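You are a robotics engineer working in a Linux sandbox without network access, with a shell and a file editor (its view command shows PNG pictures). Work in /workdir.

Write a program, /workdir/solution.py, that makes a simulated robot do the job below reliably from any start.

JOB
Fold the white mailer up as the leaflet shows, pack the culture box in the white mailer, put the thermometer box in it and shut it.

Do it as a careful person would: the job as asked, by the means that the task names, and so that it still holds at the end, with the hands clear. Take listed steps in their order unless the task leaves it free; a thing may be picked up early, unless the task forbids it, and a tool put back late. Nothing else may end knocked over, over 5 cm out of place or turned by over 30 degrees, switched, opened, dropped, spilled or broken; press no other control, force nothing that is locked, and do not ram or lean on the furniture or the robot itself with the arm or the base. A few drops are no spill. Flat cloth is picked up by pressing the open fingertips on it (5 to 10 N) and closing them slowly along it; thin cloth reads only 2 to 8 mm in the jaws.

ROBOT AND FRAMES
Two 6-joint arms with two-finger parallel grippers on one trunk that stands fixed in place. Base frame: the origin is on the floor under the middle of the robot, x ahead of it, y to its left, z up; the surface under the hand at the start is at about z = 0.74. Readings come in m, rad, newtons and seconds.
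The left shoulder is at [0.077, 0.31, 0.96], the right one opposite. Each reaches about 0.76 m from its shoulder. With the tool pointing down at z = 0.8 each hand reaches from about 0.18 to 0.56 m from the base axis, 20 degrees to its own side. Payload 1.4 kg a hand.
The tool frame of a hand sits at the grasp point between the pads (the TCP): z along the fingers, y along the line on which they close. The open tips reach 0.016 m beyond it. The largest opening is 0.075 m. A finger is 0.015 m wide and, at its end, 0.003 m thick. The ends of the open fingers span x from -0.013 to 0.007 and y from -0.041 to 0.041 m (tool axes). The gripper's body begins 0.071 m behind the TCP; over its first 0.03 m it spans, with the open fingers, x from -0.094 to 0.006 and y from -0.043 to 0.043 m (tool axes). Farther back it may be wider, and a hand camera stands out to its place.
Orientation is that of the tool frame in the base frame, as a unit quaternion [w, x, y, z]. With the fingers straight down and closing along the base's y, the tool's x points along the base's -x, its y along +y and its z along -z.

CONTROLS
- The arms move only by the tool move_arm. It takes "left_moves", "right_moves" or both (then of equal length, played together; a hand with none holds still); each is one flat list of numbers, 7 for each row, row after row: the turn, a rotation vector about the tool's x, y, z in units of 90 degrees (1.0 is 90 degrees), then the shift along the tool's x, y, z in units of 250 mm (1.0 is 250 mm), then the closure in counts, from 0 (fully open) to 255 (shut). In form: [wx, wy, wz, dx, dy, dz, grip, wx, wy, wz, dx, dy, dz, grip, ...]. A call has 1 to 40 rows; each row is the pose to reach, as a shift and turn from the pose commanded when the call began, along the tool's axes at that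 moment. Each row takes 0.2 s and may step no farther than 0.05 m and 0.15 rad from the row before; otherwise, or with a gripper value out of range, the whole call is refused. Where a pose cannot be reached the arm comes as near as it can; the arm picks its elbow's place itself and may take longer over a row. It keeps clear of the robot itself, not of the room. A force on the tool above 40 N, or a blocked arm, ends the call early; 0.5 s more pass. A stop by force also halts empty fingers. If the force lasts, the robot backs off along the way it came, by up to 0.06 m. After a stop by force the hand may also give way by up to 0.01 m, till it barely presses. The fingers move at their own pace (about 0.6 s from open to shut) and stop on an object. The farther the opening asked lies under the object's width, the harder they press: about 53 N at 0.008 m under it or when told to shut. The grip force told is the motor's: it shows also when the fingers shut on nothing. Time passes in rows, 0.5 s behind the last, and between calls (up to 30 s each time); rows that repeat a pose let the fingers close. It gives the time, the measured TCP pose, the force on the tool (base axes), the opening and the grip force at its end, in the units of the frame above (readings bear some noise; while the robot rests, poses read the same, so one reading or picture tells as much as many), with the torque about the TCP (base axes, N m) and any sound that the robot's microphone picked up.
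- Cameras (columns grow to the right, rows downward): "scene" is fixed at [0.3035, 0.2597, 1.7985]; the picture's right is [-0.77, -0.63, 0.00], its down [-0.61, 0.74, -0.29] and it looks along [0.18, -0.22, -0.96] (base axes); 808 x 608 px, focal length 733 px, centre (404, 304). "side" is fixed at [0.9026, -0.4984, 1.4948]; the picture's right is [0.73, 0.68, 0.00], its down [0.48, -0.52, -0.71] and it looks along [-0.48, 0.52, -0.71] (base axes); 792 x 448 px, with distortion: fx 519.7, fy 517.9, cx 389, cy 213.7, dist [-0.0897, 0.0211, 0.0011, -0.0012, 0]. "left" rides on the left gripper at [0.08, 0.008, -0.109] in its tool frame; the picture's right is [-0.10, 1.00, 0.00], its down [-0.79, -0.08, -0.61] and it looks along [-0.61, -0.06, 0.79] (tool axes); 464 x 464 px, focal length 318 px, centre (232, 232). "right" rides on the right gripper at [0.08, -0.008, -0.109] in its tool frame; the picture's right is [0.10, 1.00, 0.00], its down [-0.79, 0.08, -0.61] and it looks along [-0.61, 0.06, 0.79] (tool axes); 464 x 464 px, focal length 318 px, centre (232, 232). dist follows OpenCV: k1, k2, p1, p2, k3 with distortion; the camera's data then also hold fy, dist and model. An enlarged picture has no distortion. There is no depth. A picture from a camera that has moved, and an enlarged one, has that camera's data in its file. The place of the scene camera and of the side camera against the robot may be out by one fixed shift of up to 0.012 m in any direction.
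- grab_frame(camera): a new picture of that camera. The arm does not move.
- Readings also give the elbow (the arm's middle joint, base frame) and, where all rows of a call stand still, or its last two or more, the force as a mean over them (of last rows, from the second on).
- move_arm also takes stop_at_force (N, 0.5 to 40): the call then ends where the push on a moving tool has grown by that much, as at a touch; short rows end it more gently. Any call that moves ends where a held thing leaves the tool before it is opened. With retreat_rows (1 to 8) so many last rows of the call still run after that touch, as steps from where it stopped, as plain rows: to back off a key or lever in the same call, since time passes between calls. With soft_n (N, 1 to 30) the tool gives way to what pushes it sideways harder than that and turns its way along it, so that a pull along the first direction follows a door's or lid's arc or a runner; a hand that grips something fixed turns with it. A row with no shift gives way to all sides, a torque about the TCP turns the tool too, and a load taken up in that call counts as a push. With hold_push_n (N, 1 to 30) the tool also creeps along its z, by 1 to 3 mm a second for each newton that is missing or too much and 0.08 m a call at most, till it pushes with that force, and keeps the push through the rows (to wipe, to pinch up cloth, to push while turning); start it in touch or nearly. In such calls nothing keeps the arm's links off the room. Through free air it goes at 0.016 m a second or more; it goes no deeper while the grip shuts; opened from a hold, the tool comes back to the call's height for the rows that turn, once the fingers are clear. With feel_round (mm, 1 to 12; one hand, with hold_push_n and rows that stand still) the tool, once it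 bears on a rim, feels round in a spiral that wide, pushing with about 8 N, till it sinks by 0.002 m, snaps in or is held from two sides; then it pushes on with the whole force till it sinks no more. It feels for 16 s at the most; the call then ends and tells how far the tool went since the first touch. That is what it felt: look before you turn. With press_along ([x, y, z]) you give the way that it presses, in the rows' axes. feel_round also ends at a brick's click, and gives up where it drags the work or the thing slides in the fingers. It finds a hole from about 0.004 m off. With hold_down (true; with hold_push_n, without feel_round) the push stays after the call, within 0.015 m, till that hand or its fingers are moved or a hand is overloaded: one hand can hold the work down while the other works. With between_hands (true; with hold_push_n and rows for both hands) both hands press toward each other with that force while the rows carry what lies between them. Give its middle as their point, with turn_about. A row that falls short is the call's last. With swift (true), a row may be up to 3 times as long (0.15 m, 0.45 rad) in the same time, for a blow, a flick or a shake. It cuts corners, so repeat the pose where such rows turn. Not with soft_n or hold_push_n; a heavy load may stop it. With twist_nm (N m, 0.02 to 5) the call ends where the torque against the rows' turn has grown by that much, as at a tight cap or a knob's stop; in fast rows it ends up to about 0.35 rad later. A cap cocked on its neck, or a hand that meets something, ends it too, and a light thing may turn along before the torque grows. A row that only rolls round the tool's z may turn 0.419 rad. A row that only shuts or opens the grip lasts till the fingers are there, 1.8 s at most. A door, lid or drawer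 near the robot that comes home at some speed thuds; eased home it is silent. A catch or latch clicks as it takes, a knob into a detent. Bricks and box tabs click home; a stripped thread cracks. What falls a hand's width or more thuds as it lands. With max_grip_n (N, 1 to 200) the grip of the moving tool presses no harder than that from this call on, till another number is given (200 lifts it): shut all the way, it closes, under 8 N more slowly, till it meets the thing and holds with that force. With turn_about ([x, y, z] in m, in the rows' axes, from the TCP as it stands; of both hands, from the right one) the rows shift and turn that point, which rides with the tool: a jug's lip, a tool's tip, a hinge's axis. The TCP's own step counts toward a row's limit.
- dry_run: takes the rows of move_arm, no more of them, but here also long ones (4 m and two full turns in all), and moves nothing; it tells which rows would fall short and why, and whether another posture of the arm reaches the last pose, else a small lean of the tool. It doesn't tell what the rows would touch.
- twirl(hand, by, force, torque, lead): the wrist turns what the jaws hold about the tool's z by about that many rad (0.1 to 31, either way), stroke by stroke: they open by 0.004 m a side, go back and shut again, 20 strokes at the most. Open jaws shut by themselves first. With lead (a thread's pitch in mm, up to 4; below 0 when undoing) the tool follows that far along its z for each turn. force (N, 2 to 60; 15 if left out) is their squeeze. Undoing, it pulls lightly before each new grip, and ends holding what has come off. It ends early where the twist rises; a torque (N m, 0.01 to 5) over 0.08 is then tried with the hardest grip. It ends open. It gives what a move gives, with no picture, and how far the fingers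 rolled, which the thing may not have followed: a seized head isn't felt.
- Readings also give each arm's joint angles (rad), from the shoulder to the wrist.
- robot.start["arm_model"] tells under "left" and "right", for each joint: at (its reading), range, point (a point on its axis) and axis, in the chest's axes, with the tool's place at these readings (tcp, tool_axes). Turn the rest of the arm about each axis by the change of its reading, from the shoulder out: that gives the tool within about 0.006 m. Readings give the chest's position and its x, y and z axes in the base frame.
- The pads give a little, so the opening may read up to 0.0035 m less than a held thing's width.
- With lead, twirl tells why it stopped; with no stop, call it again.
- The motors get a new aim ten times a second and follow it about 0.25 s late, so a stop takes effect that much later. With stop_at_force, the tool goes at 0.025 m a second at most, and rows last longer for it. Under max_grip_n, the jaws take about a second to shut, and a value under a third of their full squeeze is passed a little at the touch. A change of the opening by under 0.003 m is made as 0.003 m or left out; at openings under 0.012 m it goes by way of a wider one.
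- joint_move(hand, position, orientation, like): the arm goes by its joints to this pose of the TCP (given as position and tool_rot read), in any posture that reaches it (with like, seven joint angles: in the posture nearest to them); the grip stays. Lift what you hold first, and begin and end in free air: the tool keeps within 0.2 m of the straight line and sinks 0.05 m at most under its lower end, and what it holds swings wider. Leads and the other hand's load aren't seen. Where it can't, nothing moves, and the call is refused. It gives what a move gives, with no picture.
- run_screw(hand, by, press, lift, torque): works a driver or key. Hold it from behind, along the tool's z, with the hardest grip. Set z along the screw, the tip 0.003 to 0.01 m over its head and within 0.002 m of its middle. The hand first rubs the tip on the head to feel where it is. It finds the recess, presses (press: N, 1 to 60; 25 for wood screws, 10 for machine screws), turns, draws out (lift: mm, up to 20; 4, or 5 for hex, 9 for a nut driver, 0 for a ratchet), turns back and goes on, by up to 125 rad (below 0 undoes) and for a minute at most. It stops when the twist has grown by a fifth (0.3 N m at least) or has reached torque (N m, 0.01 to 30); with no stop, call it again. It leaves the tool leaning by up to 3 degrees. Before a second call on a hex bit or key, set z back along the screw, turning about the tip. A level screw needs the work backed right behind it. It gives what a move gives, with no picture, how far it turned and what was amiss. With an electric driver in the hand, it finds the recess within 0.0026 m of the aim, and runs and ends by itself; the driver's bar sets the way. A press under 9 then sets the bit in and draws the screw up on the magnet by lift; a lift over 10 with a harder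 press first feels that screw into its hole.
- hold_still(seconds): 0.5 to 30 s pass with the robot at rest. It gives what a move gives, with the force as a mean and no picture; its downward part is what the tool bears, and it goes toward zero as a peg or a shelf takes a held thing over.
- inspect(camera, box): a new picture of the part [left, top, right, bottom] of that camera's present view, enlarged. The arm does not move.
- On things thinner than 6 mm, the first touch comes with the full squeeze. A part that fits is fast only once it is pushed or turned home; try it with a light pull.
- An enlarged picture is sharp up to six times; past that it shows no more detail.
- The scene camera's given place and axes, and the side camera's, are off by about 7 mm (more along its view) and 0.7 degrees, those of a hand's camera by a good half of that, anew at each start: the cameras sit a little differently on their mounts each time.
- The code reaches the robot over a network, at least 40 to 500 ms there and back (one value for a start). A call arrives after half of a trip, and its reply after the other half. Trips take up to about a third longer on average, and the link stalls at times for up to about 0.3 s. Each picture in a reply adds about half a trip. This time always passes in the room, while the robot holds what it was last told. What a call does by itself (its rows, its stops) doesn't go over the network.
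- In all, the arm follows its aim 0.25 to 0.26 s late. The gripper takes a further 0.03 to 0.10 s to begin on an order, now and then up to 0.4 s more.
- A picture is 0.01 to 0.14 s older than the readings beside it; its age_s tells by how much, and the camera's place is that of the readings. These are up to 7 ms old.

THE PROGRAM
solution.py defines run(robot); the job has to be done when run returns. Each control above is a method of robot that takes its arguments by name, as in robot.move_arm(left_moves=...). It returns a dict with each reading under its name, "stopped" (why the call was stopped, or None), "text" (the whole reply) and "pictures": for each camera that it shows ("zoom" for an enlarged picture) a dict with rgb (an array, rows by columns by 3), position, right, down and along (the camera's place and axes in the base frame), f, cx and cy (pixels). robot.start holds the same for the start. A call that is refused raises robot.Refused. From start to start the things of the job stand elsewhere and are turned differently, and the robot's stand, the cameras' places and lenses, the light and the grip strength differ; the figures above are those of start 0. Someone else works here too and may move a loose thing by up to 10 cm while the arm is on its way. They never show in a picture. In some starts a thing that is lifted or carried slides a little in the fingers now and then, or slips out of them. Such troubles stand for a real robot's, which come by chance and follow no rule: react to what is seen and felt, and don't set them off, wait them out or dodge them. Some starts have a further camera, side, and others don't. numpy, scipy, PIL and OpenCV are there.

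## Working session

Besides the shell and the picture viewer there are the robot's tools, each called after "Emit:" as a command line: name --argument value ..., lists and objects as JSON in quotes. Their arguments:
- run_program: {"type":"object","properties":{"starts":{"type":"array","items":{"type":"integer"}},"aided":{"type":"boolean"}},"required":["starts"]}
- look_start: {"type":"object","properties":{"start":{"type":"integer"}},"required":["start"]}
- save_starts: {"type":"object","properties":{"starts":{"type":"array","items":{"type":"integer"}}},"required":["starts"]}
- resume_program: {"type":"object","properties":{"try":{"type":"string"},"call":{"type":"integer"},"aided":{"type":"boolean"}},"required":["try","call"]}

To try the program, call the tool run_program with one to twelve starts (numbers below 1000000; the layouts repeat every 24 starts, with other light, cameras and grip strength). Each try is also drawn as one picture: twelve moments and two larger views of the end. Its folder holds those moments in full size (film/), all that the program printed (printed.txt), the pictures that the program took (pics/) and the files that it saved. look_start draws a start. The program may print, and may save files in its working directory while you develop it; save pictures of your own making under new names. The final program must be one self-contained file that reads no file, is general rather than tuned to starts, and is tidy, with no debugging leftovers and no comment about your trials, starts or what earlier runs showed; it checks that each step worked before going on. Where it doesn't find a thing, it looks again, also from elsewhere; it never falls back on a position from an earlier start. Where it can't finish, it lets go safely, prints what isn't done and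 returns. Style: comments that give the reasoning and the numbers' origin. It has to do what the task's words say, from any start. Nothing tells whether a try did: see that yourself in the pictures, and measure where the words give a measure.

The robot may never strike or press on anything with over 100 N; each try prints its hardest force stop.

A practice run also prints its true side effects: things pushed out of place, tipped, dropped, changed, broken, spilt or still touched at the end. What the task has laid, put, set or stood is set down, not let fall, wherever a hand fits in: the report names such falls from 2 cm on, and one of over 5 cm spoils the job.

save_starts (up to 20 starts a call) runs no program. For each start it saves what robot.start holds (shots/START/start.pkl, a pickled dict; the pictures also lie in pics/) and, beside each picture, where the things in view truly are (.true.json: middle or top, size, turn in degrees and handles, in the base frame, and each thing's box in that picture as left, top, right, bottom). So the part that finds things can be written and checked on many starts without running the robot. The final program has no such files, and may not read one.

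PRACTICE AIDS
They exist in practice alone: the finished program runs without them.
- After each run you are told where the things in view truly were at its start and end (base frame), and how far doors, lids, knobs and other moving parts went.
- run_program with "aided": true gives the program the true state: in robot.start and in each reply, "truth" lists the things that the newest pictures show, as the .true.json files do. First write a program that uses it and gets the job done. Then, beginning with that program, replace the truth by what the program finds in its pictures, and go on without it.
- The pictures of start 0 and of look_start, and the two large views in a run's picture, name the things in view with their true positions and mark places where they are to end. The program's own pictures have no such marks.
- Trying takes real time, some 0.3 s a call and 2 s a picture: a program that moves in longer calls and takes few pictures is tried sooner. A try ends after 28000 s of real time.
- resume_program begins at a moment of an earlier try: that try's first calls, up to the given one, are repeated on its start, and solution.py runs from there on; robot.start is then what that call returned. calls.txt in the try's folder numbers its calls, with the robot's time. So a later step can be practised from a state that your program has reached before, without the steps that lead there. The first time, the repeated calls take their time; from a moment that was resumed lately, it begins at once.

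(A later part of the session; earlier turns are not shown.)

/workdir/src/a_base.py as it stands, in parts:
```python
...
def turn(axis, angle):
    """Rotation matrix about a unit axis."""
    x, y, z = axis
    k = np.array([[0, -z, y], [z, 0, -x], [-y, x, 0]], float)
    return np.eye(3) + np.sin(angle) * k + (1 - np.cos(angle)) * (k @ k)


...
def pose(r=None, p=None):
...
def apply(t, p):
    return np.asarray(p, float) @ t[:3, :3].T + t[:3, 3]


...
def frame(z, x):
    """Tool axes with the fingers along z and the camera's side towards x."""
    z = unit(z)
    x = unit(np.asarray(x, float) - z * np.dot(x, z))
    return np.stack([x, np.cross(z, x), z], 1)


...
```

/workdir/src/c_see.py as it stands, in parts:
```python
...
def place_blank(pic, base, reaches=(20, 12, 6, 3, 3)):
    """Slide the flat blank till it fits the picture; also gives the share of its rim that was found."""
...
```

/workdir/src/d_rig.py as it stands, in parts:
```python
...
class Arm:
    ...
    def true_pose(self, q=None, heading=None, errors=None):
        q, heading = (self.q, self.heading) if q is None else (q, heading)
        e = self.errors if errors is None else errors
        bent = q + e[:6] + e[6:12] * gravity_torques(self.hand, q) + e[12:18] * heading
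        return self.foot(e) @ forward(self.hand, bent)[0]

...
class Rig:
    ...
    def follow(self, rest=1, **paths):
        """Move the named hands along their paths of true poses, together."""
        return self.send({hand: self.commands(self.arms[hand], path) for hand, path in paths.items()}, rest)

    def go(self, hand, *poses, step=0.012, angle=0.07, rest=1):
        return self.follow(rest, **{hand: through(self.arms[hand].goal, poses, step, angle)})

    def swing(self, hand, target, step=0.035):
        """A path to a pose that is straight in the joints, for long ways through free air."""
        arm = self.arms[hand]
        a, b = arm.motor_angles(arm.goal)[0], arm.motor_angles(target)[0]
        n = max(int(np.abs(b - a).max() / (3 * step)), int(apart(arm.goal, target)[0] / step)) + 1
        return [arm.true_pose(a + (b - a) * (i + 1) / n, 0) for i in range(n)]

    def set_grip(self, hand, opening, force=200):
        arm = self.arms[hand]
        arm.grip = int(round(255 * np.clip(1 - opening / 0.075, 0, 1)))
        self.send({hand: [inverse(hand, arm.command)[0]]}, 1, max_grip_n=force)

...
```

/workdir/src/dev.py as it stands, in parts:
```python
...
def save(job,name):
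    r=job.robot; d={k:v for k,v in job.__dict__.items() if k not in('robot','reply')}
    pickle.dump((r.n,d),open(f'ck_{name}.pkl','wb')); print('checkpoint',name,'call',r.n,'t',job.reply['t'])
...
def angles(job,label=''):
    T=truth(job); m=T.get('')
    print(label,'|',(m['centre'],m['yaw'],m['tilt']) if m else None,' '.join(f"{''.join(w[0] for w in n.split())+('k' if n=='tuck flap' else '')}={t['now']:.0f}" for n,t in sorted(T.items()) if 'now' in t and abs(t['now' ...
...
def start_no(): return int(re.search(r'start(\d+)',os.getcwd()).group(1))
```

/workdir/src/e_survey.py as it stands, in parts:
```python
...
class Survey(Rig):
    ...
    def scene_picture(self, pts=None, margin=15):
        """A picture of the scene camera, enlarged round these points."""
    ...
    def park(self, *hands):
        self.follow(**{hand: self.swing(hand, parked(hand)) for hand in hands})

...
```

```bash
cd /workdir && cat src/d_rig.py src/e_survey.py src/dev.py solution.py
```

```text
from c_see import *


# ------------------------------------------------- where the hands truly are
def gravity_torques(hand, q):
    """Rough torques of the arm's own weight; they only serve to scale its sag."""
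    t, pts, axes = forward(hand, q)
    masses = np.array([0, 1.4, 1.0, 0.45, 0.4, 0.6])
    centres = np.array([pts[0], (pts[1] + pts[2]) / 2, (pts[2] + pts[3]) / 2, (pts[3] + pts[4]) / 2, pts[5],
                        apply(t, [-0.044, 0, -0.09])])
    moments = np.cumsum((masses[:, None] * centres)[::-1], 0)[::-1] - np.cumsum(masses[::-1])[::-1, None] * pts
    return -9.81 * (moments[:, 1] * axes[:, 0] - moments[:, 0] * axes[:, 1])


class Arm:
    """The readings come from the motors. What lies between them and the true tool pose is
    fitted at each start: the joints' zero errors, sag and play, and the place of the arm's foot."""

    # zero errors (rad), sag (rad / N m), play (rad), foot (rad, m): typical values and their spread
    MEAN = np.r_[np.zeros(6), [0, 7e-4, 5e-4, 9e-3, 0.012, 0], [-0.0023, -0.0012, -5e-4, -9e-4, -0.0025, -0.0013],
                 [0, -0.015, 0, 0, 0, 0]]
    SIGMA = np.r_[[0.02, 0.015, 0.02, 0.05, 0.04, 0.03], [1e-6, 5e-4, 1e-3, 5e-3, 8e-3, 1e-6], np.full(6, 8e-4),
                  [0.006, 0.01, 0.015, 0.025, 0.025, 0.005]]
    # How far a command has to lead each joint before friction lets it move (rad), as read in free air.
    FRICTION = np.array([0.0065, 0.027, 0.019, 0.024, 0.016, 0.012])

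    def __init__(self, hand):
        self.hand = hand
        self.errors = self.MEAN.copy()
        self.mount = None
        self.friction = self.FRICTION.copy()
        self.droop = np.zeros(6)
        self.q = None
        self.heading = np.zeros(6)
        self.command = None
        self.goal = None
        self.grip = 0
        self.opening = 0.075

    def foot(self, errors):
        shoulder = pose(None, LINES[self.hand][0][0])
        return shoulder @ twist(errors[18:]) @ inv(shoulder)

    def true_pose(self, q=None, heading=None, errors=None):
        q, heading = (self.q, self.heading) if q is None else (q, heading)
        e = self.errors if errors is None else errors
        bent = q + e[:6] + e[6:12] * gravity_torques(self.hand, q) + e[12:18] * heading
        return self.foot(e) @ forward(self.hand, bent)[0]

    def motor_angles(self, t):
        """Motor angles that put the tool truly at t (play aside), and their margin to the limits."""
        e = self.errors
        q, margin = inverse(self.hand, inv(self.foot(e)) @ t)
        q = q - e[:6] - e[6:12] * gravity_torques(self.hand, q)
        return q, min(margin, (q - Q_MIN).min(), (Q_MAX - q).min())

    def calibrate(self, told_mount, fingers, views):
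        """Fit the errors to camera poses that were measured on the blank."""
        def weight(information, floor):
            spread = np.linalg.inv(information + np.eye(6)) + np.diag(floor ** 2)
            return np.linalg.cholesky(np.linalg.inv(spread)).T

        # What the model leaves unexplained is about 2 mrad and 0.5 mm.
        weights = [weight(v[3], np.array([0.002] * 3 + [0.0005] * 3)) for v in views]
        finger_weight = weight(fingers[1], np.array([0.002] * 3 + [0.0005] * 3))

        def misses(x):
            errors, mount = self.MEAN + x[:24] * self.SIGMA, told_mount @ twist(x[24:] * MOUNT_SIGMA)
            out = [x, finger_weight @ (x[24:] * MOUNT_SIGMA - fingers[0])]
            for (q, heading, seen, _), w in zip(views, weights):
                d = inv(seen) @ self.true_pose(q, heading, errors) @ mount
                out.append(w @ np.r_[rotvec(d[:3, :3]), d[:3, 3]])
            return np.concatenate(out)

        fit = least_squares(misses, np.zeros(30), loss="soft_l1", f_scale=2.5, max_nfev=25)
        self.errors = self.MEAN + fit.x[:24] * self.SIGMA
        self.mount = told_mount @ twist(fit.x[24:] * MOUNT_SIGMA)
        return np.sqrt(np.mean(fit.fun[36:] ** 2))


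class GiveUp(Exception):
    """The job cannot go on; the text says why."""


def line(a, b, step=0.012, angle=0.07):
    """Poses from a (left out) to b, one for each row."""
    d, turned = apart(a, b)
    n = max(1, int(np.ceil(d / step)), int(np.ceil(turned / angle)))
    return [blend(a, b, (i + 1) / n) for i in range(n)]


def through(start, poses, step=0.012, angle=0.07):
    path = []
    for t in poses:
        path += line(path[-1] if path else start, t, step, angle)
    return path


class Rig:
    """Both arms, driven along true poses with their errors and friction allowed for."""

    def __init__(self, robot):
        self.robot = robot
        self.arms = {hand: Arm(hand) for hand in HANDS}
        self.reply = None
        self.note(robot.start)
        for hand, arm in self.arms.items():
            arm.mount = inv(self.read_pose(hand)) @ Picture(robot.start["pictures"][hand]).told

    def read_pose(self, hand):
        w, x, y, z = self.reply[hand + "_tool_rot"]
        return pose(Rotation.from_quat([x, y, z, w]).as_matrix(), self.reply[hand + "_position"])

    def note(self, reply):
        self.reply = reply
        for hand, arm in self.arms.items():
            arm.q = np.array(reply[hand + "_joint angles"])[[0, 1, 3, 4, 5, 6]]
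            arm.opening = reply[hand + "_gripper_width"]
        return reply

    def take_over(self, hand):
        """Rows count from the last command, which no reading tells: give one that is known."""
        arm = self.arms[hand]
        t = forward(hand, arm.q)[0]
        x, y, z, w = Rotation.from_matrix(t[:3, :3]).as_quat()
        self.note(self.robot.joint_move(hand=hand, position=t[:3, 3].tolist(), orientation=[w, x, y, z],
                                        like=np.insert(arm.q, 2, 0).tolist()))
        arm.command, arm.goal, arm.heading = t, arm.true_pose(), np.zeros(6)

    def commands(self, arm, path):
        """Commanded joint angles for a path: each joint is led by its friction the way it moves."""
        mark, out = arm.q.copy(), []
        for t in path:
            q, margin = arm.motor_angles(t)
            if margin < -0.03:
                raise GiveUp("the %s hand cannot reach %s" % (arm.hand, np.round(t[:3, 3], 3)))
            # A joint turns round only once the path has gone back by more than the readings' grain.
            moved = np.abs(q - mark) > np.where((q - mark) * arm.heading > 0, 0, 0.002)
            arm.heading = np.where(moved, np.sign(q - mark), arm.heading)
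            mark = np.where(moved, q, mark)
            lead = arm.heading * (arm.friction - arm.errors[12:18]) - arm.droop
            out.append(np.clip(q + lead, Q_MIN + 0.002, Q_MAX - 0.002))
        arm.goal = path[-1]
        return out

    def send(self, joints, rest=1, **options):
        """Play commanded joint angles, with rows put in where a step would be too long."""
        count = max(len(qs) for qs in joints.values())
        last = {hand: inverse(hand, self.arms[hand].command)[0] for hand in joints}
        rows = {hand: [] for hand in joints}
        for k in range(count + rest):
            aim = {hand: qs[min(k, len(qs) - 1)] for hand, qs in joints.items()}
            gaps = [apart(forward(hand, last[hand])[0], forward(hand, aim[hand])[0]) for hand in joints]
            n = max(max(int(d / 0.046), int(a / 0.14)) for d, a in gaps) + 1
            for hand in joints:
                rows[hand] += [forward(hand, last[hand] + (aim[hand] - last[hand]) * (i + 1) / n)[0] for i in range(n)]
            last = aim
        for k in range(0, len(rows[hand]), 40):
            moves = {}
            for hand in joints:
                arm, numbers = self.arms[hand], []
                for t in rows[hand][k:k + 40]:
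                    d = inv(arm.command) @ t
                    numbers += [*(rotvec(d[:3, :3]) / (np.pi / 2)), *(d[:3, 3] / 0.25), arm.grip]
                moves[hand + "_moves"] = [float(v) for v in numbers]
                arm.command = t
            reply = self.note(self.robot.move_arm(**moves, **options))
            if reply["stopped"]:
                for hand in joints:
                    self.take_over(hand)
                return reply["stopped"]
        return None

    def follow(self, rest=1, **paths):
        """Move the named hands along their paths of true poses, together."""
        return self.send({hand: self.commands(self.arms[hand], path) for hand, path in paths.items()}, rest)

    def go(self, hand, *poses, step=0.012, angle=0.07, rest=1):
        return self.follow(rest, **{hand: through(self.arms[hand].goal, poses, step, angle)})

    def swing(self, hand, target, step=0.035):
        """A path to a pose that is straight in the joints, for long ways through free air."""
        arm = self.arms[hand]
        a, b = arm.motor_angles(arm.goal)[0], arm.motor_angles(target)[0]
        n = max(int(np.abs(b - a).max() / (3 * step)), int(apart(arm.goal, target)[0] / step)) + 1
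        return [arm.true_pose(a + (b - a) * (i + 1) / n, 0) for i in range(n)]

    def set_grip(self, hand, opening, force=200):
        arm = self.arms[hand]
        arm.grip = int(round(255 * np.clip(1 - opening / 0.075, 0, 1)))
        self.send({hand: [inverse(hand, arm.command)[0]]}, 1, max_grip_n=force)

    def hand_picture(self, hand):
        arm = self.arms[hand]
        pic = Picture(self.robot.grab_frame(camera=hand)["pictures"][hand])
        pic.pose = arm.true_pose() @ arm.mount
        pic.hide([apply(arm.true_pose(), p) for p in hand_parts(arm.opening)[:9]], 6)
        return pic

    def body(self, hand):
        """Convex pieces that cover a hand and its arm."""
        arm = self.arms[hand]
        t = arm.true_pose()
        pts = apply(arm.foot(arm.errors), forward(hand, arm.q)[1])
        ball = 0.05 * np.concatenate([np.eye(3), -np.eye(3), box_corners(*[(-0.577, 0.577)] * 3)])
        links = [np.concatenate([pts[i] + ball, pts[i + 1] + ball]) for i in (1, 2, 3)]
        return [apply(t, p) for p in hand_parts(arm.opening)] + links
from d_rig import *


def aimed(hand, point, pitch=0.0, lean=0.0, roll=0.0):
    """Tool pose with the fingertips at point: straight down and facing away from the
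    shoulder, then pitched outwards, leant sideways and rolled (degrees, mirrored for the right)."""
    s = SIDE[hand]
    yaw = np.arctan2(point[1] - 0.3 * s, point[0] - 0.06)
    a, b, c = np.radians([pitch, lean, roll])
    r = turn(EZ, yaw) @ turn(EY, -a) @ turn(EX, s * b) @ turn(EZ, s * c) @ R_DOWN
    return pose(r, np.asarray(point, float) - TIP_Z * r[:, 2])


def lowest(t, opening=0.075):
    return min(apply(t, p)[:, 2].min() for p in hand_parts(opening))


def parked(hand):
    return aimed(hand, [0.2, 0.55 * SIDE[hand], 0.95])


class Survey(Rig):
    """Finds the blank and uses it as the target on which arms and cameras are calibrated."""

    # (pitch, lean, roll) in degrees and height of the tips: spread over the postures of the job
    VIEWS = [(0, 0, 0, 0.22), (-10, 20, 60, 0.12), (25, 35, 100, 0.08), (45, 0, 50, 0.07), (10, -35, 20, 0.07),
             (35, -30, -40, 0.08), (0, -10, -100, 0.07), (30, 25, -80, 0.08), (-10, 30, -20, 0.06), (15, 0, 10, 0.05)]

    def __init__(self, robot):
        super().__init__(robot)
        self.scene = Picture(robot.start["pictures"]["scene"])
        self.base = None
        self.angles = {}

    def scene_picture(self, pts=None, margin=15):
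        """A picture of the scene camera, enlarged round these points."""
        if pts is None:
            pic = Picture(self.robot.grab_frame(camera="scene")["pictures"]["scene"])
        else:
            uv = self.scene.project(pts)
            h, w = self.scene.hidden.shape
            low = np.clip(uv.min(0) - margin, 0, [w - 40, h - 40])
            high = np.clip(uv.max(0) + margin, low + 40, [w, h])
            pic = Picture(self.robot.inspect(camera="scene", box=[int(v) for v in (*low, *high)])["pictures"]["zoom"])
        pic.pose = self.scene.pose
        for hand in HANDS:
            pic.hide(self.body(hand), int(0.006 * pic.f))
        return pic

    def park(self, *hands):
        self.follow(**{hand: self.swing(hand, parked(hand)) for hand in hands})

    def view_of_blank(self, hand, pitch, lean, roll, height):
        """The reachable pose of this posture whose picture would fix the camera best."""
        arm, best = self.arms[hand], (-np.inf, None)
        for x in np.arange(0.24, 0.5, 0.04):
            for y in np.arange(-0.15, 0.26, 0.05):
                t = aimed(hand, [x, y * SIDE[hand], TABLE + height], pitch, lean, roll)
                if arm.motor_angles(t)[1] < 0.12 or apply(t, hand_parts(0)[-1])[:, 0].min() < 0.16:
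                    continue
                t[2, 3] += max(0.0, TABLE + 0.05 - lowest(t))
                p = apply(inv(t @ arm.mount) @ self.base, RIM)
                uv = p[:, :2] / p[:, 2:]
                seen = (p[:, 2] > 0) & (np.abs(uv).max(1) < 0.68) & (uv[:, 1] < 0.6 * np.abs(uv[:, 0]) - 0.1)
                if seen.sum() > 30:
                    score = np.log(np.sum(1 / p[seen, 2] ** 2)) + np.linalg.slogdet(np.cov(uv[seen].T))[1]
                    best = max(best, (score, t), key=lambda c: c[0])
        return best[1]

    def measure_camera(self, pic):
        """Place a hand camera on the blank; a poor fit is begun again from other headings."""
        told = pic.pose
        seeds = sorted(((a, b) for a in range(-2, 3) for b in range(-2, 3)), key=lambda s: np.hypot(*s))
        for a, b in seeds:
            pic.pose = told @ twist([0.09 * a, 0.09 * b, 0, 0, 0, 0])
            information, share = place_camera(pic, self.base)
            if share > 0.85:
                return information
        return None

    def calibrate(self, hand):
        arm = self.arms[hand]
        told, views, shots = arm.mount, [], []
        for k, posture in enumerate(self.VIEWS):
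            t = self.view_of_blank(hand, *posture)
            if t is None:
                continue
            arm.grip = 255 * (k % 2)
            high = [pose(u[:3, :3], u[:3, 3] + EZ * max(0.0, TABLE + 0.05 - lowest(u))) for u in self.swing(hand, t)]
            self.follow(4, **{hand: high})
            pic = self.hand_picture(hand)
            shots.append((pic, arm.opening))
            information = self.measure_camera(pic)
            if information is not None:
                views.append((arm.q, arm.heading, pic.pose, information))
                if len(views) in (1, 3):
                    arm.calibrate(told, fit_mount(shots, told), views)
                    arm.goal = arm.true_pose()
        fingers = fit_mount(shots, told)
        misfit = arm.calibrate(told, fingers, views)
        arm.goal = arm.true_pose()
        print(hand, len(views), 'views', round(misfit, 2), (arm.errors * 1000).round(1).tolist())
        self.park(hand)
        return views

    def survey(self):
        for hand in HANDS:
            self.take_over(hand)
        self.park(*HANDS)
        pic = self.scene_picture()
        self.base = place_blank(pic, find_blank(pic)[0])[0]
        pic = self.scene_picture(apply(self.base, RIM))
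        self.base, share = place_blank(pic, self.base)
        place_camera(pic, self.base, (4, 3, 3))
        self.scene.pose = pic.pose
        for hand in HANDS:
            self.calibrate(hand)
"""Development harness: counts calls, checkpoints, truth logging, labelled snapshots."""
import pickle, os, glob, re, numpy as np, cv2
np.set_printoptions(precision=1,suppress=True,linewidth=200)
class Proxy:
    def __init__(s,robot,n=0): s._r=robot; s.n=n; s.start=robot.start; s.Refused=robot.Refused; s.last=robot.start; s.npic=0
    def __getattr__(s,k):
        f=getattr(s._r,k)
        def call(**a):
            s.n+=1; r=f(**a); s.last=r
            if r.get('stopped'): print('call',s.n,'STOPPED',r['stopped'])
            extra=[l for l in r['text'].split('\n') if not re.match(r'(t:|left[_ ]|right[_ ]|chest|taken|[\d.]+ times)',l)]
            if extra: print('call',s.n,'TEXT',extra)
            return r
        return call
def save(job,name):
    r=job.robot; d={k:v for k,v in job.__dict__.items() if k not in('robot','reply')}
    pickle.dump((r.n,d),open(f'ck_{name}.pkl','wb')); print('checkpoint',name,'call',r.n,'t',job.reply['t'])
def load(cls,robot,run,name):
    n,d=pickle.load(open(glob.glob(f'/workdir/runs/{run}*/ck_{name}.pkl')[0],'rb'))
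    job=cls.__new__(cls); job.__dict__.update(d); job.robot=Proxy(robot,n); job.reply=robot.start
    return job
def truth(job):
    return {t['name'].replace('white mailer','').strip():t for t in job.robot.last.get('truth',[]) or []}
def angles(job,label=''):
    T=truth(job); m=T.get('')
    print(label,'|',(m['centre'],m['yaw'],m['tilt']) if m else None,' '.join(f"{''.join(w[0] for w in n.split())+('k' if n=='tuck flap' else '')}={t['now']:.0f}" for n,t in sorted(T.items()) if 'now' in t and abs(t['now'])>0.6))
def snap(job,label,centre=None,r=0.2,cams=('side',)):
    from c_see import Picture, apply, box_corners
    c=job.base[:3,3]+[0,0,0.04] if centre is None else np.array(centre)
    for cam in cams:
        if cam in('left','right'): im=job.robot.grab_frame(camera=cam)['pictures'][cam]['rgb']
        else:
            if cam=='side': d=pickle.load(open(f"/workdir/shots/{job.start_no}/start.pkl",'rb'))['pictures']['side']; p=Picture(d)
            else: p=job.scene
            u=p.project(c); k=r*p.f/np.linalg.norm(p.pose[:3,3]-c); h,w=p.hidden.shape
            b=[max(0,u[0]-k),max(0,u[1]-k*h/w),min(w,u[0]+k),min(h,u[1]+k*h/w)]
            im=job.robot.inspect(camera=cam,box=[int(v) for v in b])['pictures']['zoom']['rgb']
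        im=im[...,::-1].copy(); cv2.putText(im,label,(8,30),0,1,(0,255,255),2)
        job.robot.npic+=1; cv2.imwrite(f'snap_{job.robot.npic:03d}.jpg',im)
    angles(job,label)
def start_no(): return int(re.search(r'start(\d+)',os.getcwd()).group(1))
import sys; sys.path.insert(0,'/workdir/src')
from e_survey import *
import dev
def run(robot):
    j=dev.load(Survey,robot,'009','survey')
    for a in j.arms.values(): a.droop=np.array([0,.004,.003,0,0,0])
    B=j.base
    def tip(p,r,off=0): return B@pose(r,np.array(p)/1000-r@[0,off,TIP_Z])
    def where(h,off=0): return apply(inv(B)@j.arms[h].true_pose(),[0,off,TIP_Z])*1000
    def rep(h,label,off=0): print(label,h,where(h,off),np.array(j.reply[h+'_force']))
    j.arms['left'].grip=120; j.arms['right'].grip=0
    rl=frame([0.7,0,-1],[-1,0,0])
    def rr(b): return turn(EX,np.radians(b))@frame([-0.15,0,-1],[1,0,0])
    off=-0.038*np.sign(rr(0)[1,1])
    j.follow(left=j.swing('left',tip([-60,0,70],rl)),right=j.swing('right',tip([70,-135,60],rr(12),off)))
    j.go('left',tip([-60,0,15],rl)); j.go('left',tip([-60,0,-10],rl),step=.004); rep('left','hold')
    j.go('right',tip([70,-132,10],rr(12),off)); j.go('right',tip([70,-132,-1],rr(12),off),step=.004); rep('right','down',off)
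    def arc(th,r,d=0): t=np.radians(th); return [70,-61.5-r*np.cos(t)-d*np.sin(t),1.5+r*np.sin(t)-d*np.cos(t)]
    j.go('right',tip(arc(0,50,1.5),rr(12),off),step=.004); rep('right','pushed',off)
    for th in [10,20,30,45]:
        j.go('right',tip(arc(th,50,1.5),rr(12),off),step=.004); rep('right',f'th={th}',off)
        dev.snap(j,f'th {th}',cams=['right'])
    j.go('right',tip([70,-135,30],rr(12),off)); dev.snap(j,'off',cams=['right'])
    j.go('right',tip([70,-135,8],rr(12),off))
    j.go('right',tip([70,-115,12],rr(12),off),tip([70,-90,30],rr(12),off),step=.005); rep('right','in',off); dev.snap(j,'60',cams=['right'])
    j.go('right',tip([70,-125,30],rr(12),off)); dev.snap(j,'off',cams=['right'])
    for th in [90,105,120,135,150]:
        j.go('right',*[tip(arc(t,45,1.5),rr(12),off) for t in range(60,th+1,15)],step=.006); rep('right',f'th={th}',off); dev.snap(j,f'th {th}',cams=['right'])
        j.go('right',*[tip(arc(t,45,1.5),rr(12),off) for t in range(th-15,29,-15)]); dev.snap(j,'off',cams=['right'])
        if th==120:
            j.robot.hold_still(seconds=20); dev.angles(j,'20 s later')
```

```bash
cd /workdir && cat src/c_see.py sn.py mont.py; ls start0/pics shots/12 shots/12/pics; cat shots/12/pics/*scene*.true.json | head -150
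```

```text
from b_model import *


# ---------------------------------------------------------------- pictures
class Picture:
    """One picture with its pinhole camera; pose has the axes right, down, along."""

    def __init__(self, data):
        self.rgb = np.ascontiguousarray(data["rgb"])
        self.f, self.centre = data["f"], np.array([data["cx"], data["cy"]]) - 0.5
        if data.get("dist") is not None:
            had = np.array([[self.f, 0, self.centre[0]], [0, data.get("fy", self.f), self.centre[1]], [0, 0, 1]])
            wanted = had.copy()
            wanted[1, 1] = self.f
            self.rgb = cv2.undistort(self.rgb, had, np.asarray(data["dist"], float), None, wanted)
        u, _, vt = np.linalg.svd(np.stack([data["right"], data["down"], data["along"]], 1))
        self.told = pose(u @ vt, data["position"])
        self.pose = self.told
        self.hidden = np.zeros(self.rgb.shape[:2], np.uint8)
        # The wood is brown and the board white: the blue channel parts them best.
        self.blue = cv2.GaussianBlur(self.rgb[..., 2].astype(np.float32), (0, 0), 0.7)

    def project(self, pts, at=None):
        p = apply(inv(self.pose if at is None else at), pts)
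        return self.centre + self.f * p[..., :2] / np.maximum(p[..., 2:], 0.01)

    def on_plane(self, uv, z):
        uv = np.asarray(uv, float)
        rays = np.concatenate([(uv - self.centre) / self.f, np.ones(uv.shape[:-1] + (1,))], -1) @ self.pose[:3, :3].T
        return self.pose[:3, 3] + rays * (z - self.pose[2, 3]) / np.minimum(rays[..., 2:], -1e-3)

    def hide(self, parts, margin):
        """Mark the pixels that these convex pieces cover, and a margin in pixels round them."""
        for part in parts:
            depth = apply(inv(self.pose), part)[:, 2]
            if depth.max() > 0.02:
                hull = cv2.convexHull(np.clip(self.project(part), -9999, 9999).astype(np.int32))
                cv2.fillConvexPoly(self.hidden, hull, 1)
                cv2.polylines(self.hidden, [hull], True, 1, 2 * margin + 1)

    def usable(self, uv):
        h, w = self.hidden.shape
        x, y = np.round(uv[..., 0]).astype(int), np.round(uv[..., 1]).astype(int)
        within = (x > 1) & (y > 1) & (x < w - 2) & (y < h - 2)
        return within & (self.hidden[np.clip(y, 0, h - 1), np.clip(x, 0, w - 1)] == 0)


def sample(image, uv):
    uv = uv.astype(np.float32)
    return cv2.remap(image, uv[..., 0], uv[..., 1], cv2.INTER_LINEAR, borderMode=cv2.BORDER_REPLICATE)


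def picture_normals(pic, pts, normals, tangents):
    """Pixels of rim points, and the rim's outward normals in the picture."""
    uv = pic.project(pts)
    t = pic.project(pts + 1e-3 * tangents) - uv
    n = np.stack([t[:, 1], -t[:, 0]], 1) / np.maximum(np.linalg.norm(t, axis=1), 1e-9)[:, None]
    flip = np.sum(n * (pic.project(pts + 1e-3 * normals) - uv), 1) < 0
    n[flip] *= -1
    return uv, n


def seek_rim(pic, uv, n, reach):
    """Along each normal, the nearest strong step from white board to something darker."""
    steps = np.arange(-reach - 2, reach + 2.01, 0.5 if reach < 8 else 1.0)
    k = 2 if reach < 8 else 1
    line = uv[:, None] + steps[None, :, None] * n[:, None]
    v = sample(pic.blue, line)
    drop = (v[:, :-2 * k] - v[:, 2 * k:]) * pic.usable(line)[:, k:-k]
    strength = drop / (v[:, :-2 * k] + 25)
    score = np.minimum(strength, 0.25) * (1 - 0.5 * (steps[k:-k] / (reach + 2)) ** 2)
    score[:, 1:-1] *= (drop[:, 1:-1] >= drop[:, :-2]) & (drop[:, 1:-1] >= drop[:, 2:])
    i = np.argmax(score[:, 1:-1], 1) + 1
    rows = np.arange(len(uv))
    a, b, c = drop[rows, i - 1], drop[rows, i], drop[rows, i + 1]
    fine = np.clip(0.5 * (a - c) / np.minimum(a - 2 * b + c, -1e-6), -0.5, 0.5)
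    offset = steps[k:-k][i] + fine * (steps[1] - steps[0])
    return uv + offset[:, None] * n, (score[rows, i] > 0.06) & pic.usable(uv)


def solve(residuals, x, prior, scale, rounds=4):
    """Gauss-Newton with Cauchy weights; prior(x) gives further residuals in sigmas.

    Returns the solution and the information matrix of the data alone.
    """
    x = np.array(x, float)
    for _ in range(rounds):
        r, p = residuals(x), prior(x)
        nudged = [x + 1e-5 * e for e in np.eye(len(x))]
        j = np.stack([residuals(y) - r for y in nudged], 1) / 1e-5
        jp = np.stack([prior(y) - p for y in nudged], 1) / 1e-5
        w = 1 / (1 + (r / scale) ** 2) / scale ** 2
        information = j.T @ (w[:, None] * j)
        x -= np.linalg.solve(information + jp.T @ jp, j.T @ (w * r) + jp.T @ p)
    return x, information


RIM, RIM_OUT = blank_outline(0.004)
# How far a hand camera may sit off its told place (rad, m): the task's figures.
MOUNT_SIGMA = np.array([0.005] * 3 + [0.003, 0.003, 0.005])


def place_camera(pic, base, reaches=(40, 40, 25, 15, 8, 4, 3, 3)):
    """Move a picture's camera till the flat blank at base fits what it shows.

    Returns the information matrix of the camera's pose (a twist in its own frame)
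    and the share of the rim in view that was found within a pixel.
    """
    pts, out = apply(base, RIM), RIM_OUT @ base[:3, :3].T
    start = pic.pose
    x = np.zeros(6)
    sigma = np.array([0.06] * 3 + [0.015] * 3)
    for reach in reaches:
        uv, n = picture_normals(pic, pts, out, np.cross(EZ, out))
        seen, ok = seek_rim(pic, uv, n, reach)
        if ok.sum() < 20:
            return np.zeros((6, 6)), 0.0
        x, information = solve(lambda v: np.sum((pic.project(pts[ok], start @ twist(v)) - seen[ok]) * n[ok], 1),
                               x, lambda v: v / sigma, max(0.6, reach / 5), 3)
        pic.pose = start @ twist(x)
    miss = np.abs(np.sum((pic.project(pts) - seen) * n, 1))
    return information, np.sum(ok & (miss < 1)) / max(1, pic.usable(uv).sum())


def finger_rim(opening):
    """Points, outward normals and tangents of the fingers' outline as their own camera sees it.

    The shape (mm) was fitted to hand-camera pictures at several openings. The fingers
    travel 4.4 % farther than the opening reads, as their pads overlap when shut.
    """
    half = 522 * opening
    back, thick = [-10, -5, 0, 6, 12, 20, 30, 40], [2.9, 3.8, 4.7, 5.7, 7.0, 10.4, 14.6, 18.8]
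    rim = []
    for s in (1, -1):
        for b in np.arange(-10, 38, 2.0):
            t, t1 = np.interp([b, b + 1], back, thick)
            rim.append([(6.5, s * (half + t), -b), (0, s, 0), (0, s * (t1 - t), -1)])
        if opening > 0.03:
            rim += [[(-6 - k, s * (half - 1.26 + 0.071 * k), 16 - k), (0, -s, 0), (-1, 0, -1)] for k in range(3, 45, 3)]
        rim += [[(6.5, s * (half + (1.2 if opening > 0.03 else 0.3)), 16.6), (1, 0, 1), (0, 1, 0)]] * 3
    rim = np.array(rim, float)
    return rim[:, 0] / 1000, rim[:, 1], rim[:, 2]


def fit_mount(shots, mount):
    """The camera's true place on its hand, from the fingers' outline in (picture, opening) pairs."""
    x = np.zeros(6)
    views = []
    for pic, opening in shots:
        view = copy.copy(pic)
        view.hidden = np.zeros_like(pic.hidden)
        view.blue = cv2.GaussianBlur(pic.rgb[..., 0].astype(np.float32), (0, 0), 0.7)
        views.append((view, finger_rim(opening)))
    for reach in (24, 24, 14, 8, 4, 3, 3):
        found = []
        for view, (pts, normals, tangents) in views:
            view.pose = mount @ twist(x)
            uv, n = picture_normals(view, pts, normals, tangents)
            seen, ok = seek_rim(view, uv, -n, reach)
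            found.append((view, pts[ok], seen[ok], n[ok]))
        x, information = solve(
            lambda v: np.concatenate([np.sum((w.project(p, mount @ twist(v)) - s) * n, 1) for w, p, s, n in found]),
            x, lambda v: v / MOUNT_SIGMA, max(0.5, reach / 5), 3)
    return x, information / len(shots)


def find_blank(pic):
    """Rough pose of the flat blank: its outline is matched to the white patches of a top view."""
    cell = 0.005
    xs, ys = np.arange(-0.1, 1.1, cell), np.arange(-0.7, 0.7, cell)
    grid = np.stack(list(np.meshgrid(xs, ys)) + [np.full((len(ys), len(xs)), TABLE)], -1)
    uv = pic.project(grid)
    known = pic.usable(uv)
    blue = sample(cv2.blur(pic.blue, (3, 3)), uv)
    level = cv2.threshold(blue[known].astype(np.uint8), 0, 255, cv2.THRESH_OTSU)[0]
    white = np.where(known, np.where(blue > level, 1, -1), 0).astype(np.float32)
    half = 68
    best = (-np.inf,)
    for yaw in np.radians(np.arange(0, 360, 3)):
        shape = np.zeros((2 * half + 1, 2 * half + 1), np.uint8)
        for panel in PANELS.values():
            corners = (panel[3] @ turn(EZ, yaw)[:2, :2].T / cell + half) * 16
            cv2.fillPoly(shape, [np.round(corners).astype(np.int32)], 1, shift=4)
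        inner_band = shape - cv2.erode(shape, np.ones((7, 7), np.uint8))
        outer_band = cv2.dilate(shape, np.ones((7, 7), np.uint8)) - shape
        template = (0.2 * shape + inner_band - outer_band.astype(float)).astype(np.float32)
        match = cv2.matchTemplate(white, template / np.abs(template).sum(), cv2.TM_CCORR)
        _, score, _, (i, j) = cv2.minMaxLoc(match)
        if score > best[0]:
            best = (score, pose(turn(EZ, yaw), [xs[i + half], ys[j + half], TABLE]))
    return best[1], best[0]


def slid(base, v):
    """A pose on the table, turned by v[0] and shifted by v[1:3] in its own axes."""
    return base @ pose(turn(EZ, v[0]), [v[1], v[2], 0])


def place_blank(pic, base, reaches=(20, 12, 6, 3, 3)):
    """Slide the flat blank till it fits the picture; also gives the share of its rim that was found."""
    for reach in reaches:
        out = RIM_OUT @ base[:3, :3].T
        uv, n = picture_normals(pic, apply(base, RIM), out, np.cross(EZ, out))
        seen, ok = seek_rim(pic, uv, n, reach)

        def misses(v):
            return np.sum((pic.project(apply(slid(base, v), RIM[ok])) - seen[ok]) * n[ok], 1)

        x, _ = solve(misses, np.zeros(3), lambda v: v / 0.1, max(0.6, reach / 5), 3)
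        share = np.sum(np.abs(misses(x)) < 2) / max(1, pic.usable(uv).sum())
        base = slid(base, x)
    return base, share
import sys,glob,cv2,os
from mont import mont
run=sorted(glob.glob('/workdir/runs/*'))[-1] if len(sys.argv)<2 or sys.argv[1]=='-' else glob.glob(f'/workdir/runs/{sys.argv[1]}*')[0]
fs=sorted(glob.glob(run+'/snap_*.jpg'))
if len(sys.argv)>2 and sys.argv[2]!=':': fs=eval('fs['+sys.argv[2]+']') if ':' in sys.argv[2] else [fs[int(i)] for i in sys.argv[2].split(',')]
cols=int(sys.argv[3]) if len(sys.argv)>3 else (4 if len(fs)>9 else 3 if len(fs)>4 else 2)
if os.path.exists('/workdir/v/a.png'): os.remove('/workdir/v/a.png')
print(run,len(fs))
if fs: cv2.imwrite('/workdir/v/a.png',mont([cv2.imread(f) for f in fs],cols,1600//cols))
import cv2, numpy as np, json, os, sys
def mont(ims, cols, w):
    out=[]
    for im in ims:
        h=int(im.shape[0]*w/im.shape[1]); out.append(cv2.resize(im,(w,h),interpolation=cv2.INTER_AREA))
    H=max(i.shape[0] for i in out)
    out=[cv2.copyMakeBorder(i,0,H-i.shape[0],0,0,cv2.BORDER_CONSTANT) for i in out]
    while len(out)%cols: out.append(np.zeros_like(out[0]))
    return np.vstack([np.hstack(out[i:i+cols]) for i in range(0,len(out),cols)])
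shots/12:
pics
start.pkl

shots/12/pics:
000_left.json
000_left.png
000_left.true.json
000_right.json
000_right.png
000_right.true.json
000_scene.json
000_scene.png
000_scene.true.json
000_side.json
000_side.png
000_side.true.json

start0/pics:
000_left.json
000_left.png
000_right.json
000_right.png
000_scene.json
000_scene.png
000_side.json
000_side.png
{"time_s": 0.0, "things": [{"name": "white mailer", "centre": [0.395, 0.006, 0.741], "size": [0.206, 0.123, 0.003], "yaw": -90.0, "tilt": 0, "foot_top_z": [0.74, 0.743], "box": [307, 336, 454, 484]}, {"name": "culture box", "centre": [0.415, 0.313, 0.749], "size": [0.085, 0.052, 0.018], "yaw": 2.0, "tilt": 0, "foot_top_z": [0.74, 0.758], "box": [227, 541, 235, 552]}, {"name": "white mailer inside", "top": [0.399, 0.006, 0.743], "size": [0.162, 0.096], "yaw": -90.0}, {"name": "thermometer box", "centre": [0.505, -0.293, 0.749], "size": [0.14, 0.032, 0.018], "yaw": -89.0, "tilt": 0, "foot_top_z": [0.74, 0.758], "box": [450, 200, 530, 270]}, {"name": "white mailer right front ear", "centre": [0.304, -0.122, 0.741], "handles": [[0.308, -0.144, 0.741]], "moves": "turns", "axis": [-1.0, 0.0, 0.0], "pivot": [0.302, -0.095, 0.741], "now": -0.0, "shut_open": [90.0, 0.0], "box": [470, 389, 510, 429]}, {"name": "white mailer left inner wall", "centre": [0.395, 0.21, 0.741], "handles": [[0.394, 0.233, 0.741]], "moves": "turns", "axis": [1.0, 0.0, 0.0], "pivot": [0.395, 0.179, 0.741], "now": 0.0, "shut_open": [90.0, 0.0], "box": [252, 460, 317, 538]}, {"name": "white mailer left wall top", "centre": [0.395, 0.175, 0.741], "moves": "turns", "axis": [1.0, 0.0, 0.0], "pivot": [0.395, 0.172, 0.741], "now": 0.0, "shut_open": [90.0, 0.0], "box": [273, 446, 321, 513]}, {"name": "white mailer left outer wall", "centre": [0.395, 0.141, 0.741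], "moves": "turns", "axis": [1.0, 0.0, 0.0], "pivot": [0.395, 0.109, 0.741], "now": 0.0, "shut_open": [90.0, 0.0], "box": [272, 417, 356, 512]}, {"name": "white mailer right outer wall", "centre": [0.396, -0.129, 0.741], "moves": "turns", "axis": [-1.0, 0.0, 0.0], "pivot": [0.396, -0.098, 0.741], "now": 0.0, "shut_open": [90.0, 0.0], "box": [417, 338, 475, 393]}, {"name": "white mailer left front ear", "centre": [0.303, 0.133, 0.741], "handles": [[0.307, 0.155, 0.741]], "moves": "turns", "axis": [1.0, 0.0, 0.0], "pivot": [0.301, 0.105, 0.741], "now": -0.0, "shut_open": [90.0, 0.0], "box": [330, 484, 383, 532]}, {"name": "white mailer right wall top", "centre": [0.396, -0.164, 0.741], "moves": "turns", "axis": [-1.0, 0.0, 0.0], "pivot": [0.396, -0.161, 0.741], "now": 0.0, "shut_open": [90.0, 0.0]}, {"name": "white mailer front wall", "centre": [0.303, 0.005, 0.741], "moves": "turns", "axis": [0.0, 1.0, 0.0], "pivot": [0.334, 0.005, 0.741], "now": 0.0, "shut_open": [90.0, 0.0], "box": [358, 404, 489, 517]}, {"name": "white mailer right inner wall", "centre": [0.396, -0.199, 0.741], "handles": [[0.396, -0.222, 0.741]], "moves": "turns", "axis": [-1.0, 0.0, 0.0], "pivot": [0.396, -0.167, 0.741], "now": 0.0, "shut_open": [90.0, 0.0], "box": [474, 286, 489, 296]}, {"name": "white mailer left back ear", "centre": [0.487, 0.133, 0.741], "handles": [[0.482, 0.155, 0.741]], "moves": "turns", "axis": [1.0, 0.0, 0.0], "pivot": [0.489, 0.106, 0.741], "now": 0.0, "shut_open": [90.0, 0.0], "box": [260, 385, 307, 437]}, {"name": "white mailer right back ear", "centre": [0.487, -0.121, 0.741], "handles": [[0.484, -0.143, 0.741]], "moves": "turns", "axis": [-1.0, 0.0, 0.0], "pivot": [0.489, -0.094, 0.741], "now": 0.0, "shut_open": [90.0, 0.0], "box": [388, 291, 418, 327]}, {"name": "white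 mailer back wall", "centre": [0.488, 0.006, 0.741], "moves": "turns", "axis": [0.0, -1.0, 0.0], "pivot": [0.457, 0.006, 0.741], "now": -0.0, "shut_open": [90.0, 0.0], "box": [284, 304, 410, 416]}]}
```

View /workdir/start0/pics/000_side.png

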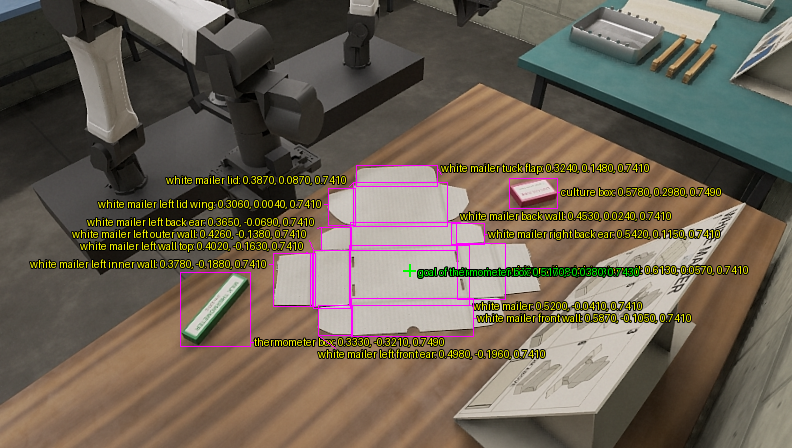

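View /workdir/start0/pics/000_scene.png

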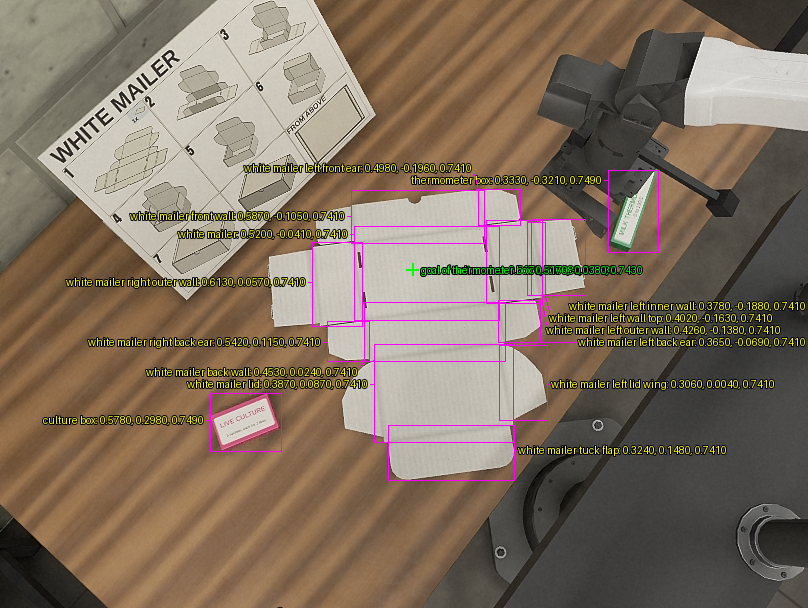

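```bash
cd /workdir && cat > src/x.py <<'EOF'
"""experiment helpers (M frame in mm)"""
from e_survey import *
import dev
D=np.radians
class X(Survey):
    def tip(j,p,r,off=0,x=0): return j.base@pose(r,np.array(p,float)/1000-r@[x,off,TIP_Z])
    def where(j,h,off=0): return apply(inv(j.base)@j.arms[h].true_pose(),[0,off,TIP_Z])*1000
    def rep(j,h,label,off=0): print(label,h[0],j.where(h,off),'F',j.base[:3,:3].T@np.array(j.reply[h+'_force']),'w',round(j.reply[h+'_gripper_width']*1000,1),j.reply[h+'_grip_force'])
    def snap(j,label,cams=('side',),**k): dev.snap(j,label,cams=cams,**k)
    def refind(j):
        pic=j.scene_picture(apply(j.base,RIM),40); j.base,s=place_blank(pic,j.base,(40,30,20,12,6,3,3)); print('base',j.base[:2,3]*1000,np.degrees(np.arctan2(j.base[1,0],j.base[0,0])).round(1),round(s,2))
def load(robot,run,name):
    j=dev.load(X,robot,run,name); j.start_no=dev.start_no()
    for a in j.arms.values(): a.droop=np.array([0,.004,.003,0,0,0])
    return j
EOF
cat > solution.py <<'EOF'
import sys; sys.path.insert(0,'/workdir/src')
from x import *
def run(robot):
    j=load(robot,'009','survey')
    h='left'; j.arms[h].grip=0
    r=frame([0,0,-1],[0,-1,0])   # fingers along mailer x
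    j.follow(left=j.swing(h,j.tip([0,0,60],r)))
    j.go(h,j.tip([0,0,12],r)); j.go(h,j.tip([0,0,-6],r),step=.004); j.rep(h,'press'); j.snap('press')
    j.go(h,j.tip([0,30,-6],r),step=.004); j.rep(h,'drag'); dev.angles(j,'drag')
    r2=turn(EZ,D(25))@r
    j.go(h,j.tip([0,30,-6],r2),angle=.04); j.rep(h,'twist'); j.snap('twist')
    j.go(h,j.tip([0,30,-6],r),angle=.04); j.rep(h,'back'); dev.angles(j,'back')
    j.go(h,j.tip([0,30,60],r)); j.park(h); j.refind()
    dev.save(j,'slid')
    h='right'; j.arms[h].grip=0
    def rr(phi): return turn(EX,-D(phi))@frame([0,0,-1],[1,0,0])
    s=np.sign(rr(0)[1,1]); off=0.039*s   # inner finger
    j.follow(right=j.swing(h,j.tip([45,-52,60],rr(-3),off)))
    j.go(h,j.tip([45,-52,14],rr(-3),off)); j.go(h,j.tip([45,-52,-12],rr(-4),off),step=.004); j.rep(h,'down in',off); j.rep(h,'down out',-off)
    j.set_grip(h,0.055,7); j.rep(h,'pinch',off); j.snap('pinch',['right'])
    off=s*j.arms[h].opening*0.522; y=j.where(h,off)[1]
    for phi in [10,20,30,40]:
        j.go(h,j.tip([45,y,-12],rr(phi),off),angle=.04); j.rep(h,f'phi {phi}',off); j.snap(f'phi {phi}',['right'])
    j.set_grip(h,0.075); j.snap('open',['right'])
    j.go(h,j.tip([45,y,80],rr(40),off)); j.snap('off')
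EOF
```

```text
(no output)
```

Emit:
resume_program --try "runs/009_start12" --call 45 --aided true

```text
start 12: the program crashed; ended at 143 s after 22 calls; force stops 0; side effects: kit box is still touched; picture: runs/013_start12/film.png
truly, at the start (base frame, m): white mailer middle [0.395, 0.006, 0.741], turned -90.0 degrees; culture box middle [0.415, 0.313, 0.749], turned 2.0 degrees; white mailer inside top [0.399, 0.006, 0.743], turned -90.0 degrees; thermometer box middle [0.505, -0.293, 0.749], turned -89.0 degrees; white mailer right front ear middle [0.304, -0.122, 0.741], turned to -0.0 degrees (shut 90.0, open 0.0); white mailer left inner wall middle [0.395, 0.21, 0.741], turned to 0.0 degrees (shut 90.0, open 0.0); white mailer left wall top middle [0.395, 0.175, 0.741], turned to 0.0 degrees (shut 90.0, open 0.0); white mailer left outer wall middle [0.395, 0.141, 0.741], turned to 0.0 degrees (shut 90.0, open 0.0); white mailer right outer wall middle [0.396, -0.129, 0.741], turned to 0.0 degrees (shut 90.0, open 0.0); white mailer left front ear middle [0.303, 0.133, 0.741], turned to -0.0 degrees (shut 90.0, open 0.0); white mailer right wall top middle [0.396, -0.164, 0.741], turned to 0.0 degrees (shut 90.0, open 0.0); white mailer front wall middle [0.303, 0.005, 0.741], turned to 0.0 degrees (shut 90.0, open 0.0); white mailer right inner wall middle [0.396, -0.199, 0.741], turned to 0.0 degrees (shut 90.0, open 0.0); white mailer left back ear middle [0.487, 0.133, 0.741], turned to 0.0 degrees (shut 90.0, open 0.0); white mailer right back ear middle [0.487, -0.121, 0.741], turned to 0.0 degrees (shut 90.0, open 0.0); white mailer back wall middle [0.488, 0.006, 0.741], turned to -0.0 degrees (shut 90.0, open 0.0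)
truly, at the end (base frame, m): white mailer middle [0.405, 0.005, 0.742], turned -90.0 degrees; culture box middle [0.415, 0.313, 0.749], turned 2.0 degrees; white mailer inside top [0.409, 0.005, 0.743], turned -90.0 degrees; thermometer box middle [0.505, -0.293, 0.749], turned -89.0 degrees; white mailer front wall middle [0.312, 0.005, 0.742], turned to 1.0 degrees (shut 90.0, open 0.0); white mailer right front ear middle [0.314, -0.123, 0.742], turned to 0.0 degrees (shut 90.0, open 0.0); white mailer right outer wall middle [0.406, -0.13, 0.742], turned to 0.0 degrees (shut 90.0, open 0.0); white mailer right wall top middle [0.406, -0.165, 0.742], turned to -0.0 degrees (shut 90.0, open 0.0); white mailer left front ear middle [0.312, 0.132, 0.742], turned to 0.0 degrees (shut 90.0, open 0.0); white mailer back wall middle [0.498, 0.006, 0.742], turned to -0.0 degrees (shut 90.0, open 0.0); white mailer right inner wall middle [0.406, -0.199, 0.742], turned to -0.0 degrees (shut 90.0, open 0.0); white mailer right back ear middle [0.497, -0.122, 0.742], turned to 0.0 degrees (shut 90.0, open 0.0); white mailer left outer wall middle [0.404, 0.14, 0.742], turned to 0.0 degrees (shut 90.0, open 0.0); white mailer left wall top middle [0.404, 0.175, 0.742], turned to 0.0 degrees (shut 90.0, open 0.0); white mailer left back ear middle [0.496, 0.133, 0.742], turned to 0.0 degrees (shut 90.0, open 0.0); white mailer left inner wall middle [0.404, 0.209, 0.742], turned to 0.0 degrees (shut 90.0, open 0.0)
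truly, parts that move: white mailer right front ear turns from 90 (shut) to 0 (open) degrees: -0 at the start, -0 to -0 on the way, 0 at the end; white mailer left inner wall turns from 90 (shut) to 0 (open) degrees: 0 at the start, 0 to 0 on the way, 0 at the end; white mailer left wall top turns from 90 (shut) to 0 (open) degrees: 0 at the start, 0 to 0 on the way, 0 at the end; white mailer left outer wall turns from 90 (shut) to 0 (open) degrees: 0 at the start, 0 to 0 on the way, 0 at the end; white mailer right outer wall turns from 90 (shut) to 0 (open) degrees: 0 at the start, 0 to 0 on the way, 0 at the end; white mailer left front ear turns from 90 (shut) to 0 (open) degrees: -0 at the start, -0 to -0 on the way, 0 at the end; white mailer right wall top turns from 90 (shut) to 0 (open) degrees: 0 at the start, 0 to 0 on the way, -0 at the end; white mailer front wall turns from 90 (shut) to 0 (open) degrees: 0 at the start, 0 to 1 on the way, 1 at the end
press l [ 0.3 -0.1  2.1] F [-0.9  1.2  4.8] w 74.9 0.0
press | ([0.395, 0.006, 0.741], -90.0, 0) 
drag l [ 2.1 26.4  2.4] F [-1.9 -3.4  1.9] w 74.9 0.1
drag | ([0.406, 0.005, 0.741], -89.0, 0) 
twist l [-0.7 39.6  3.4] F [1.2 4.8 1.9] w 74.9 0.0
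twist | ([0.406, 0.005, 0.741], -89.0, 0) 
back l [ 2.7 27.5  3.3] F [-1.9 -3.   1.7] w 74.9 0.0
back | ([0.406, 0.005, 0.741], -89.0, 0) 
base [408.3   8.8] -89.4 1.0
checkpoint slid call 56 t 121.1
down in r [ 46.2 -50.8   2.6] F [ 1.2 -3.2  9.5] w 74.5 0.1
down out r [  45.9 -128.5   -4. ] F [ 1.2 -3.2  9.5] w 74.5 0.1
pinch r [ 47.1 -51.8   2.7] F [ 1.3 -3.  12.2] w 70.2 5.5
pinch | ([0.404, 0.005, 0.742], -90.0, 0) 
phi 10 r [ 44.2 -51.3   1.6] F [ 1.5 -1.7  4.9] w 56.2 0.0
phi 10 | ([0.405, 0.005, 0.742], -90.0, 0) fw=1
phi 20 r [ 45.1 -52.7   0.6] F [ 1.6 -2.4  4.1] w 56.2 0.0
phi 20 | ([0.405, 0.005, 0.742], -90.0, 0) fw=1
phi 30 r [ 44.5 -52.6  -0.3] F [ 3.2 -2.8  4.5] w 56.2 0.0
phi 30 | ([0.405, 0.005, 0.742], -90.0, 0) fw=1
Traceback (most recent call last):
  File "solution.py", line 23, in run
    j.go(h,j.tip([45,y,-12],rr(phi),off),angle=.04); j.rep(h,f'phi {phi}',off); j.snap(f'phi {phi}',['right'])
    ~~~~^^^^^^^^^^^^^^^^^^^^^^^^^^^^^^^^^^^^^^^^^^^
  File "/workdir/src/d_rig.py", line 179, in go
    return self.follow(rest, **{hand: through(self.arms[hand].goal, poses, step, angle)})
           ~~~~~~~~~~~^^^^^^^^^^^^^^^^^^^^^^^^^^^^^^^^^^^^^^^^^^^^^^^^^^^^^^^^^^^^^^^^^^^
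  File "/workdir/src/d_rig.py", line 176, in follow
    return self.send({hand: self.commands(self.arms[hand], path) for hand, path in paths.items()}, rest)
                            ~~~~~~~~~~~~~^^^^^^^^^^^^^^^^^^^^^^^
  File "/workdir/src/d_rig.py", line 136, in commands
    raise GiveUp("the %s hand cannot reach %s" % (arm.hand, np.round(t[:3, 3], 3)))
d_rig.GiveUp: the right hand cannot reach [ 0.3 -0.   0.8]
```

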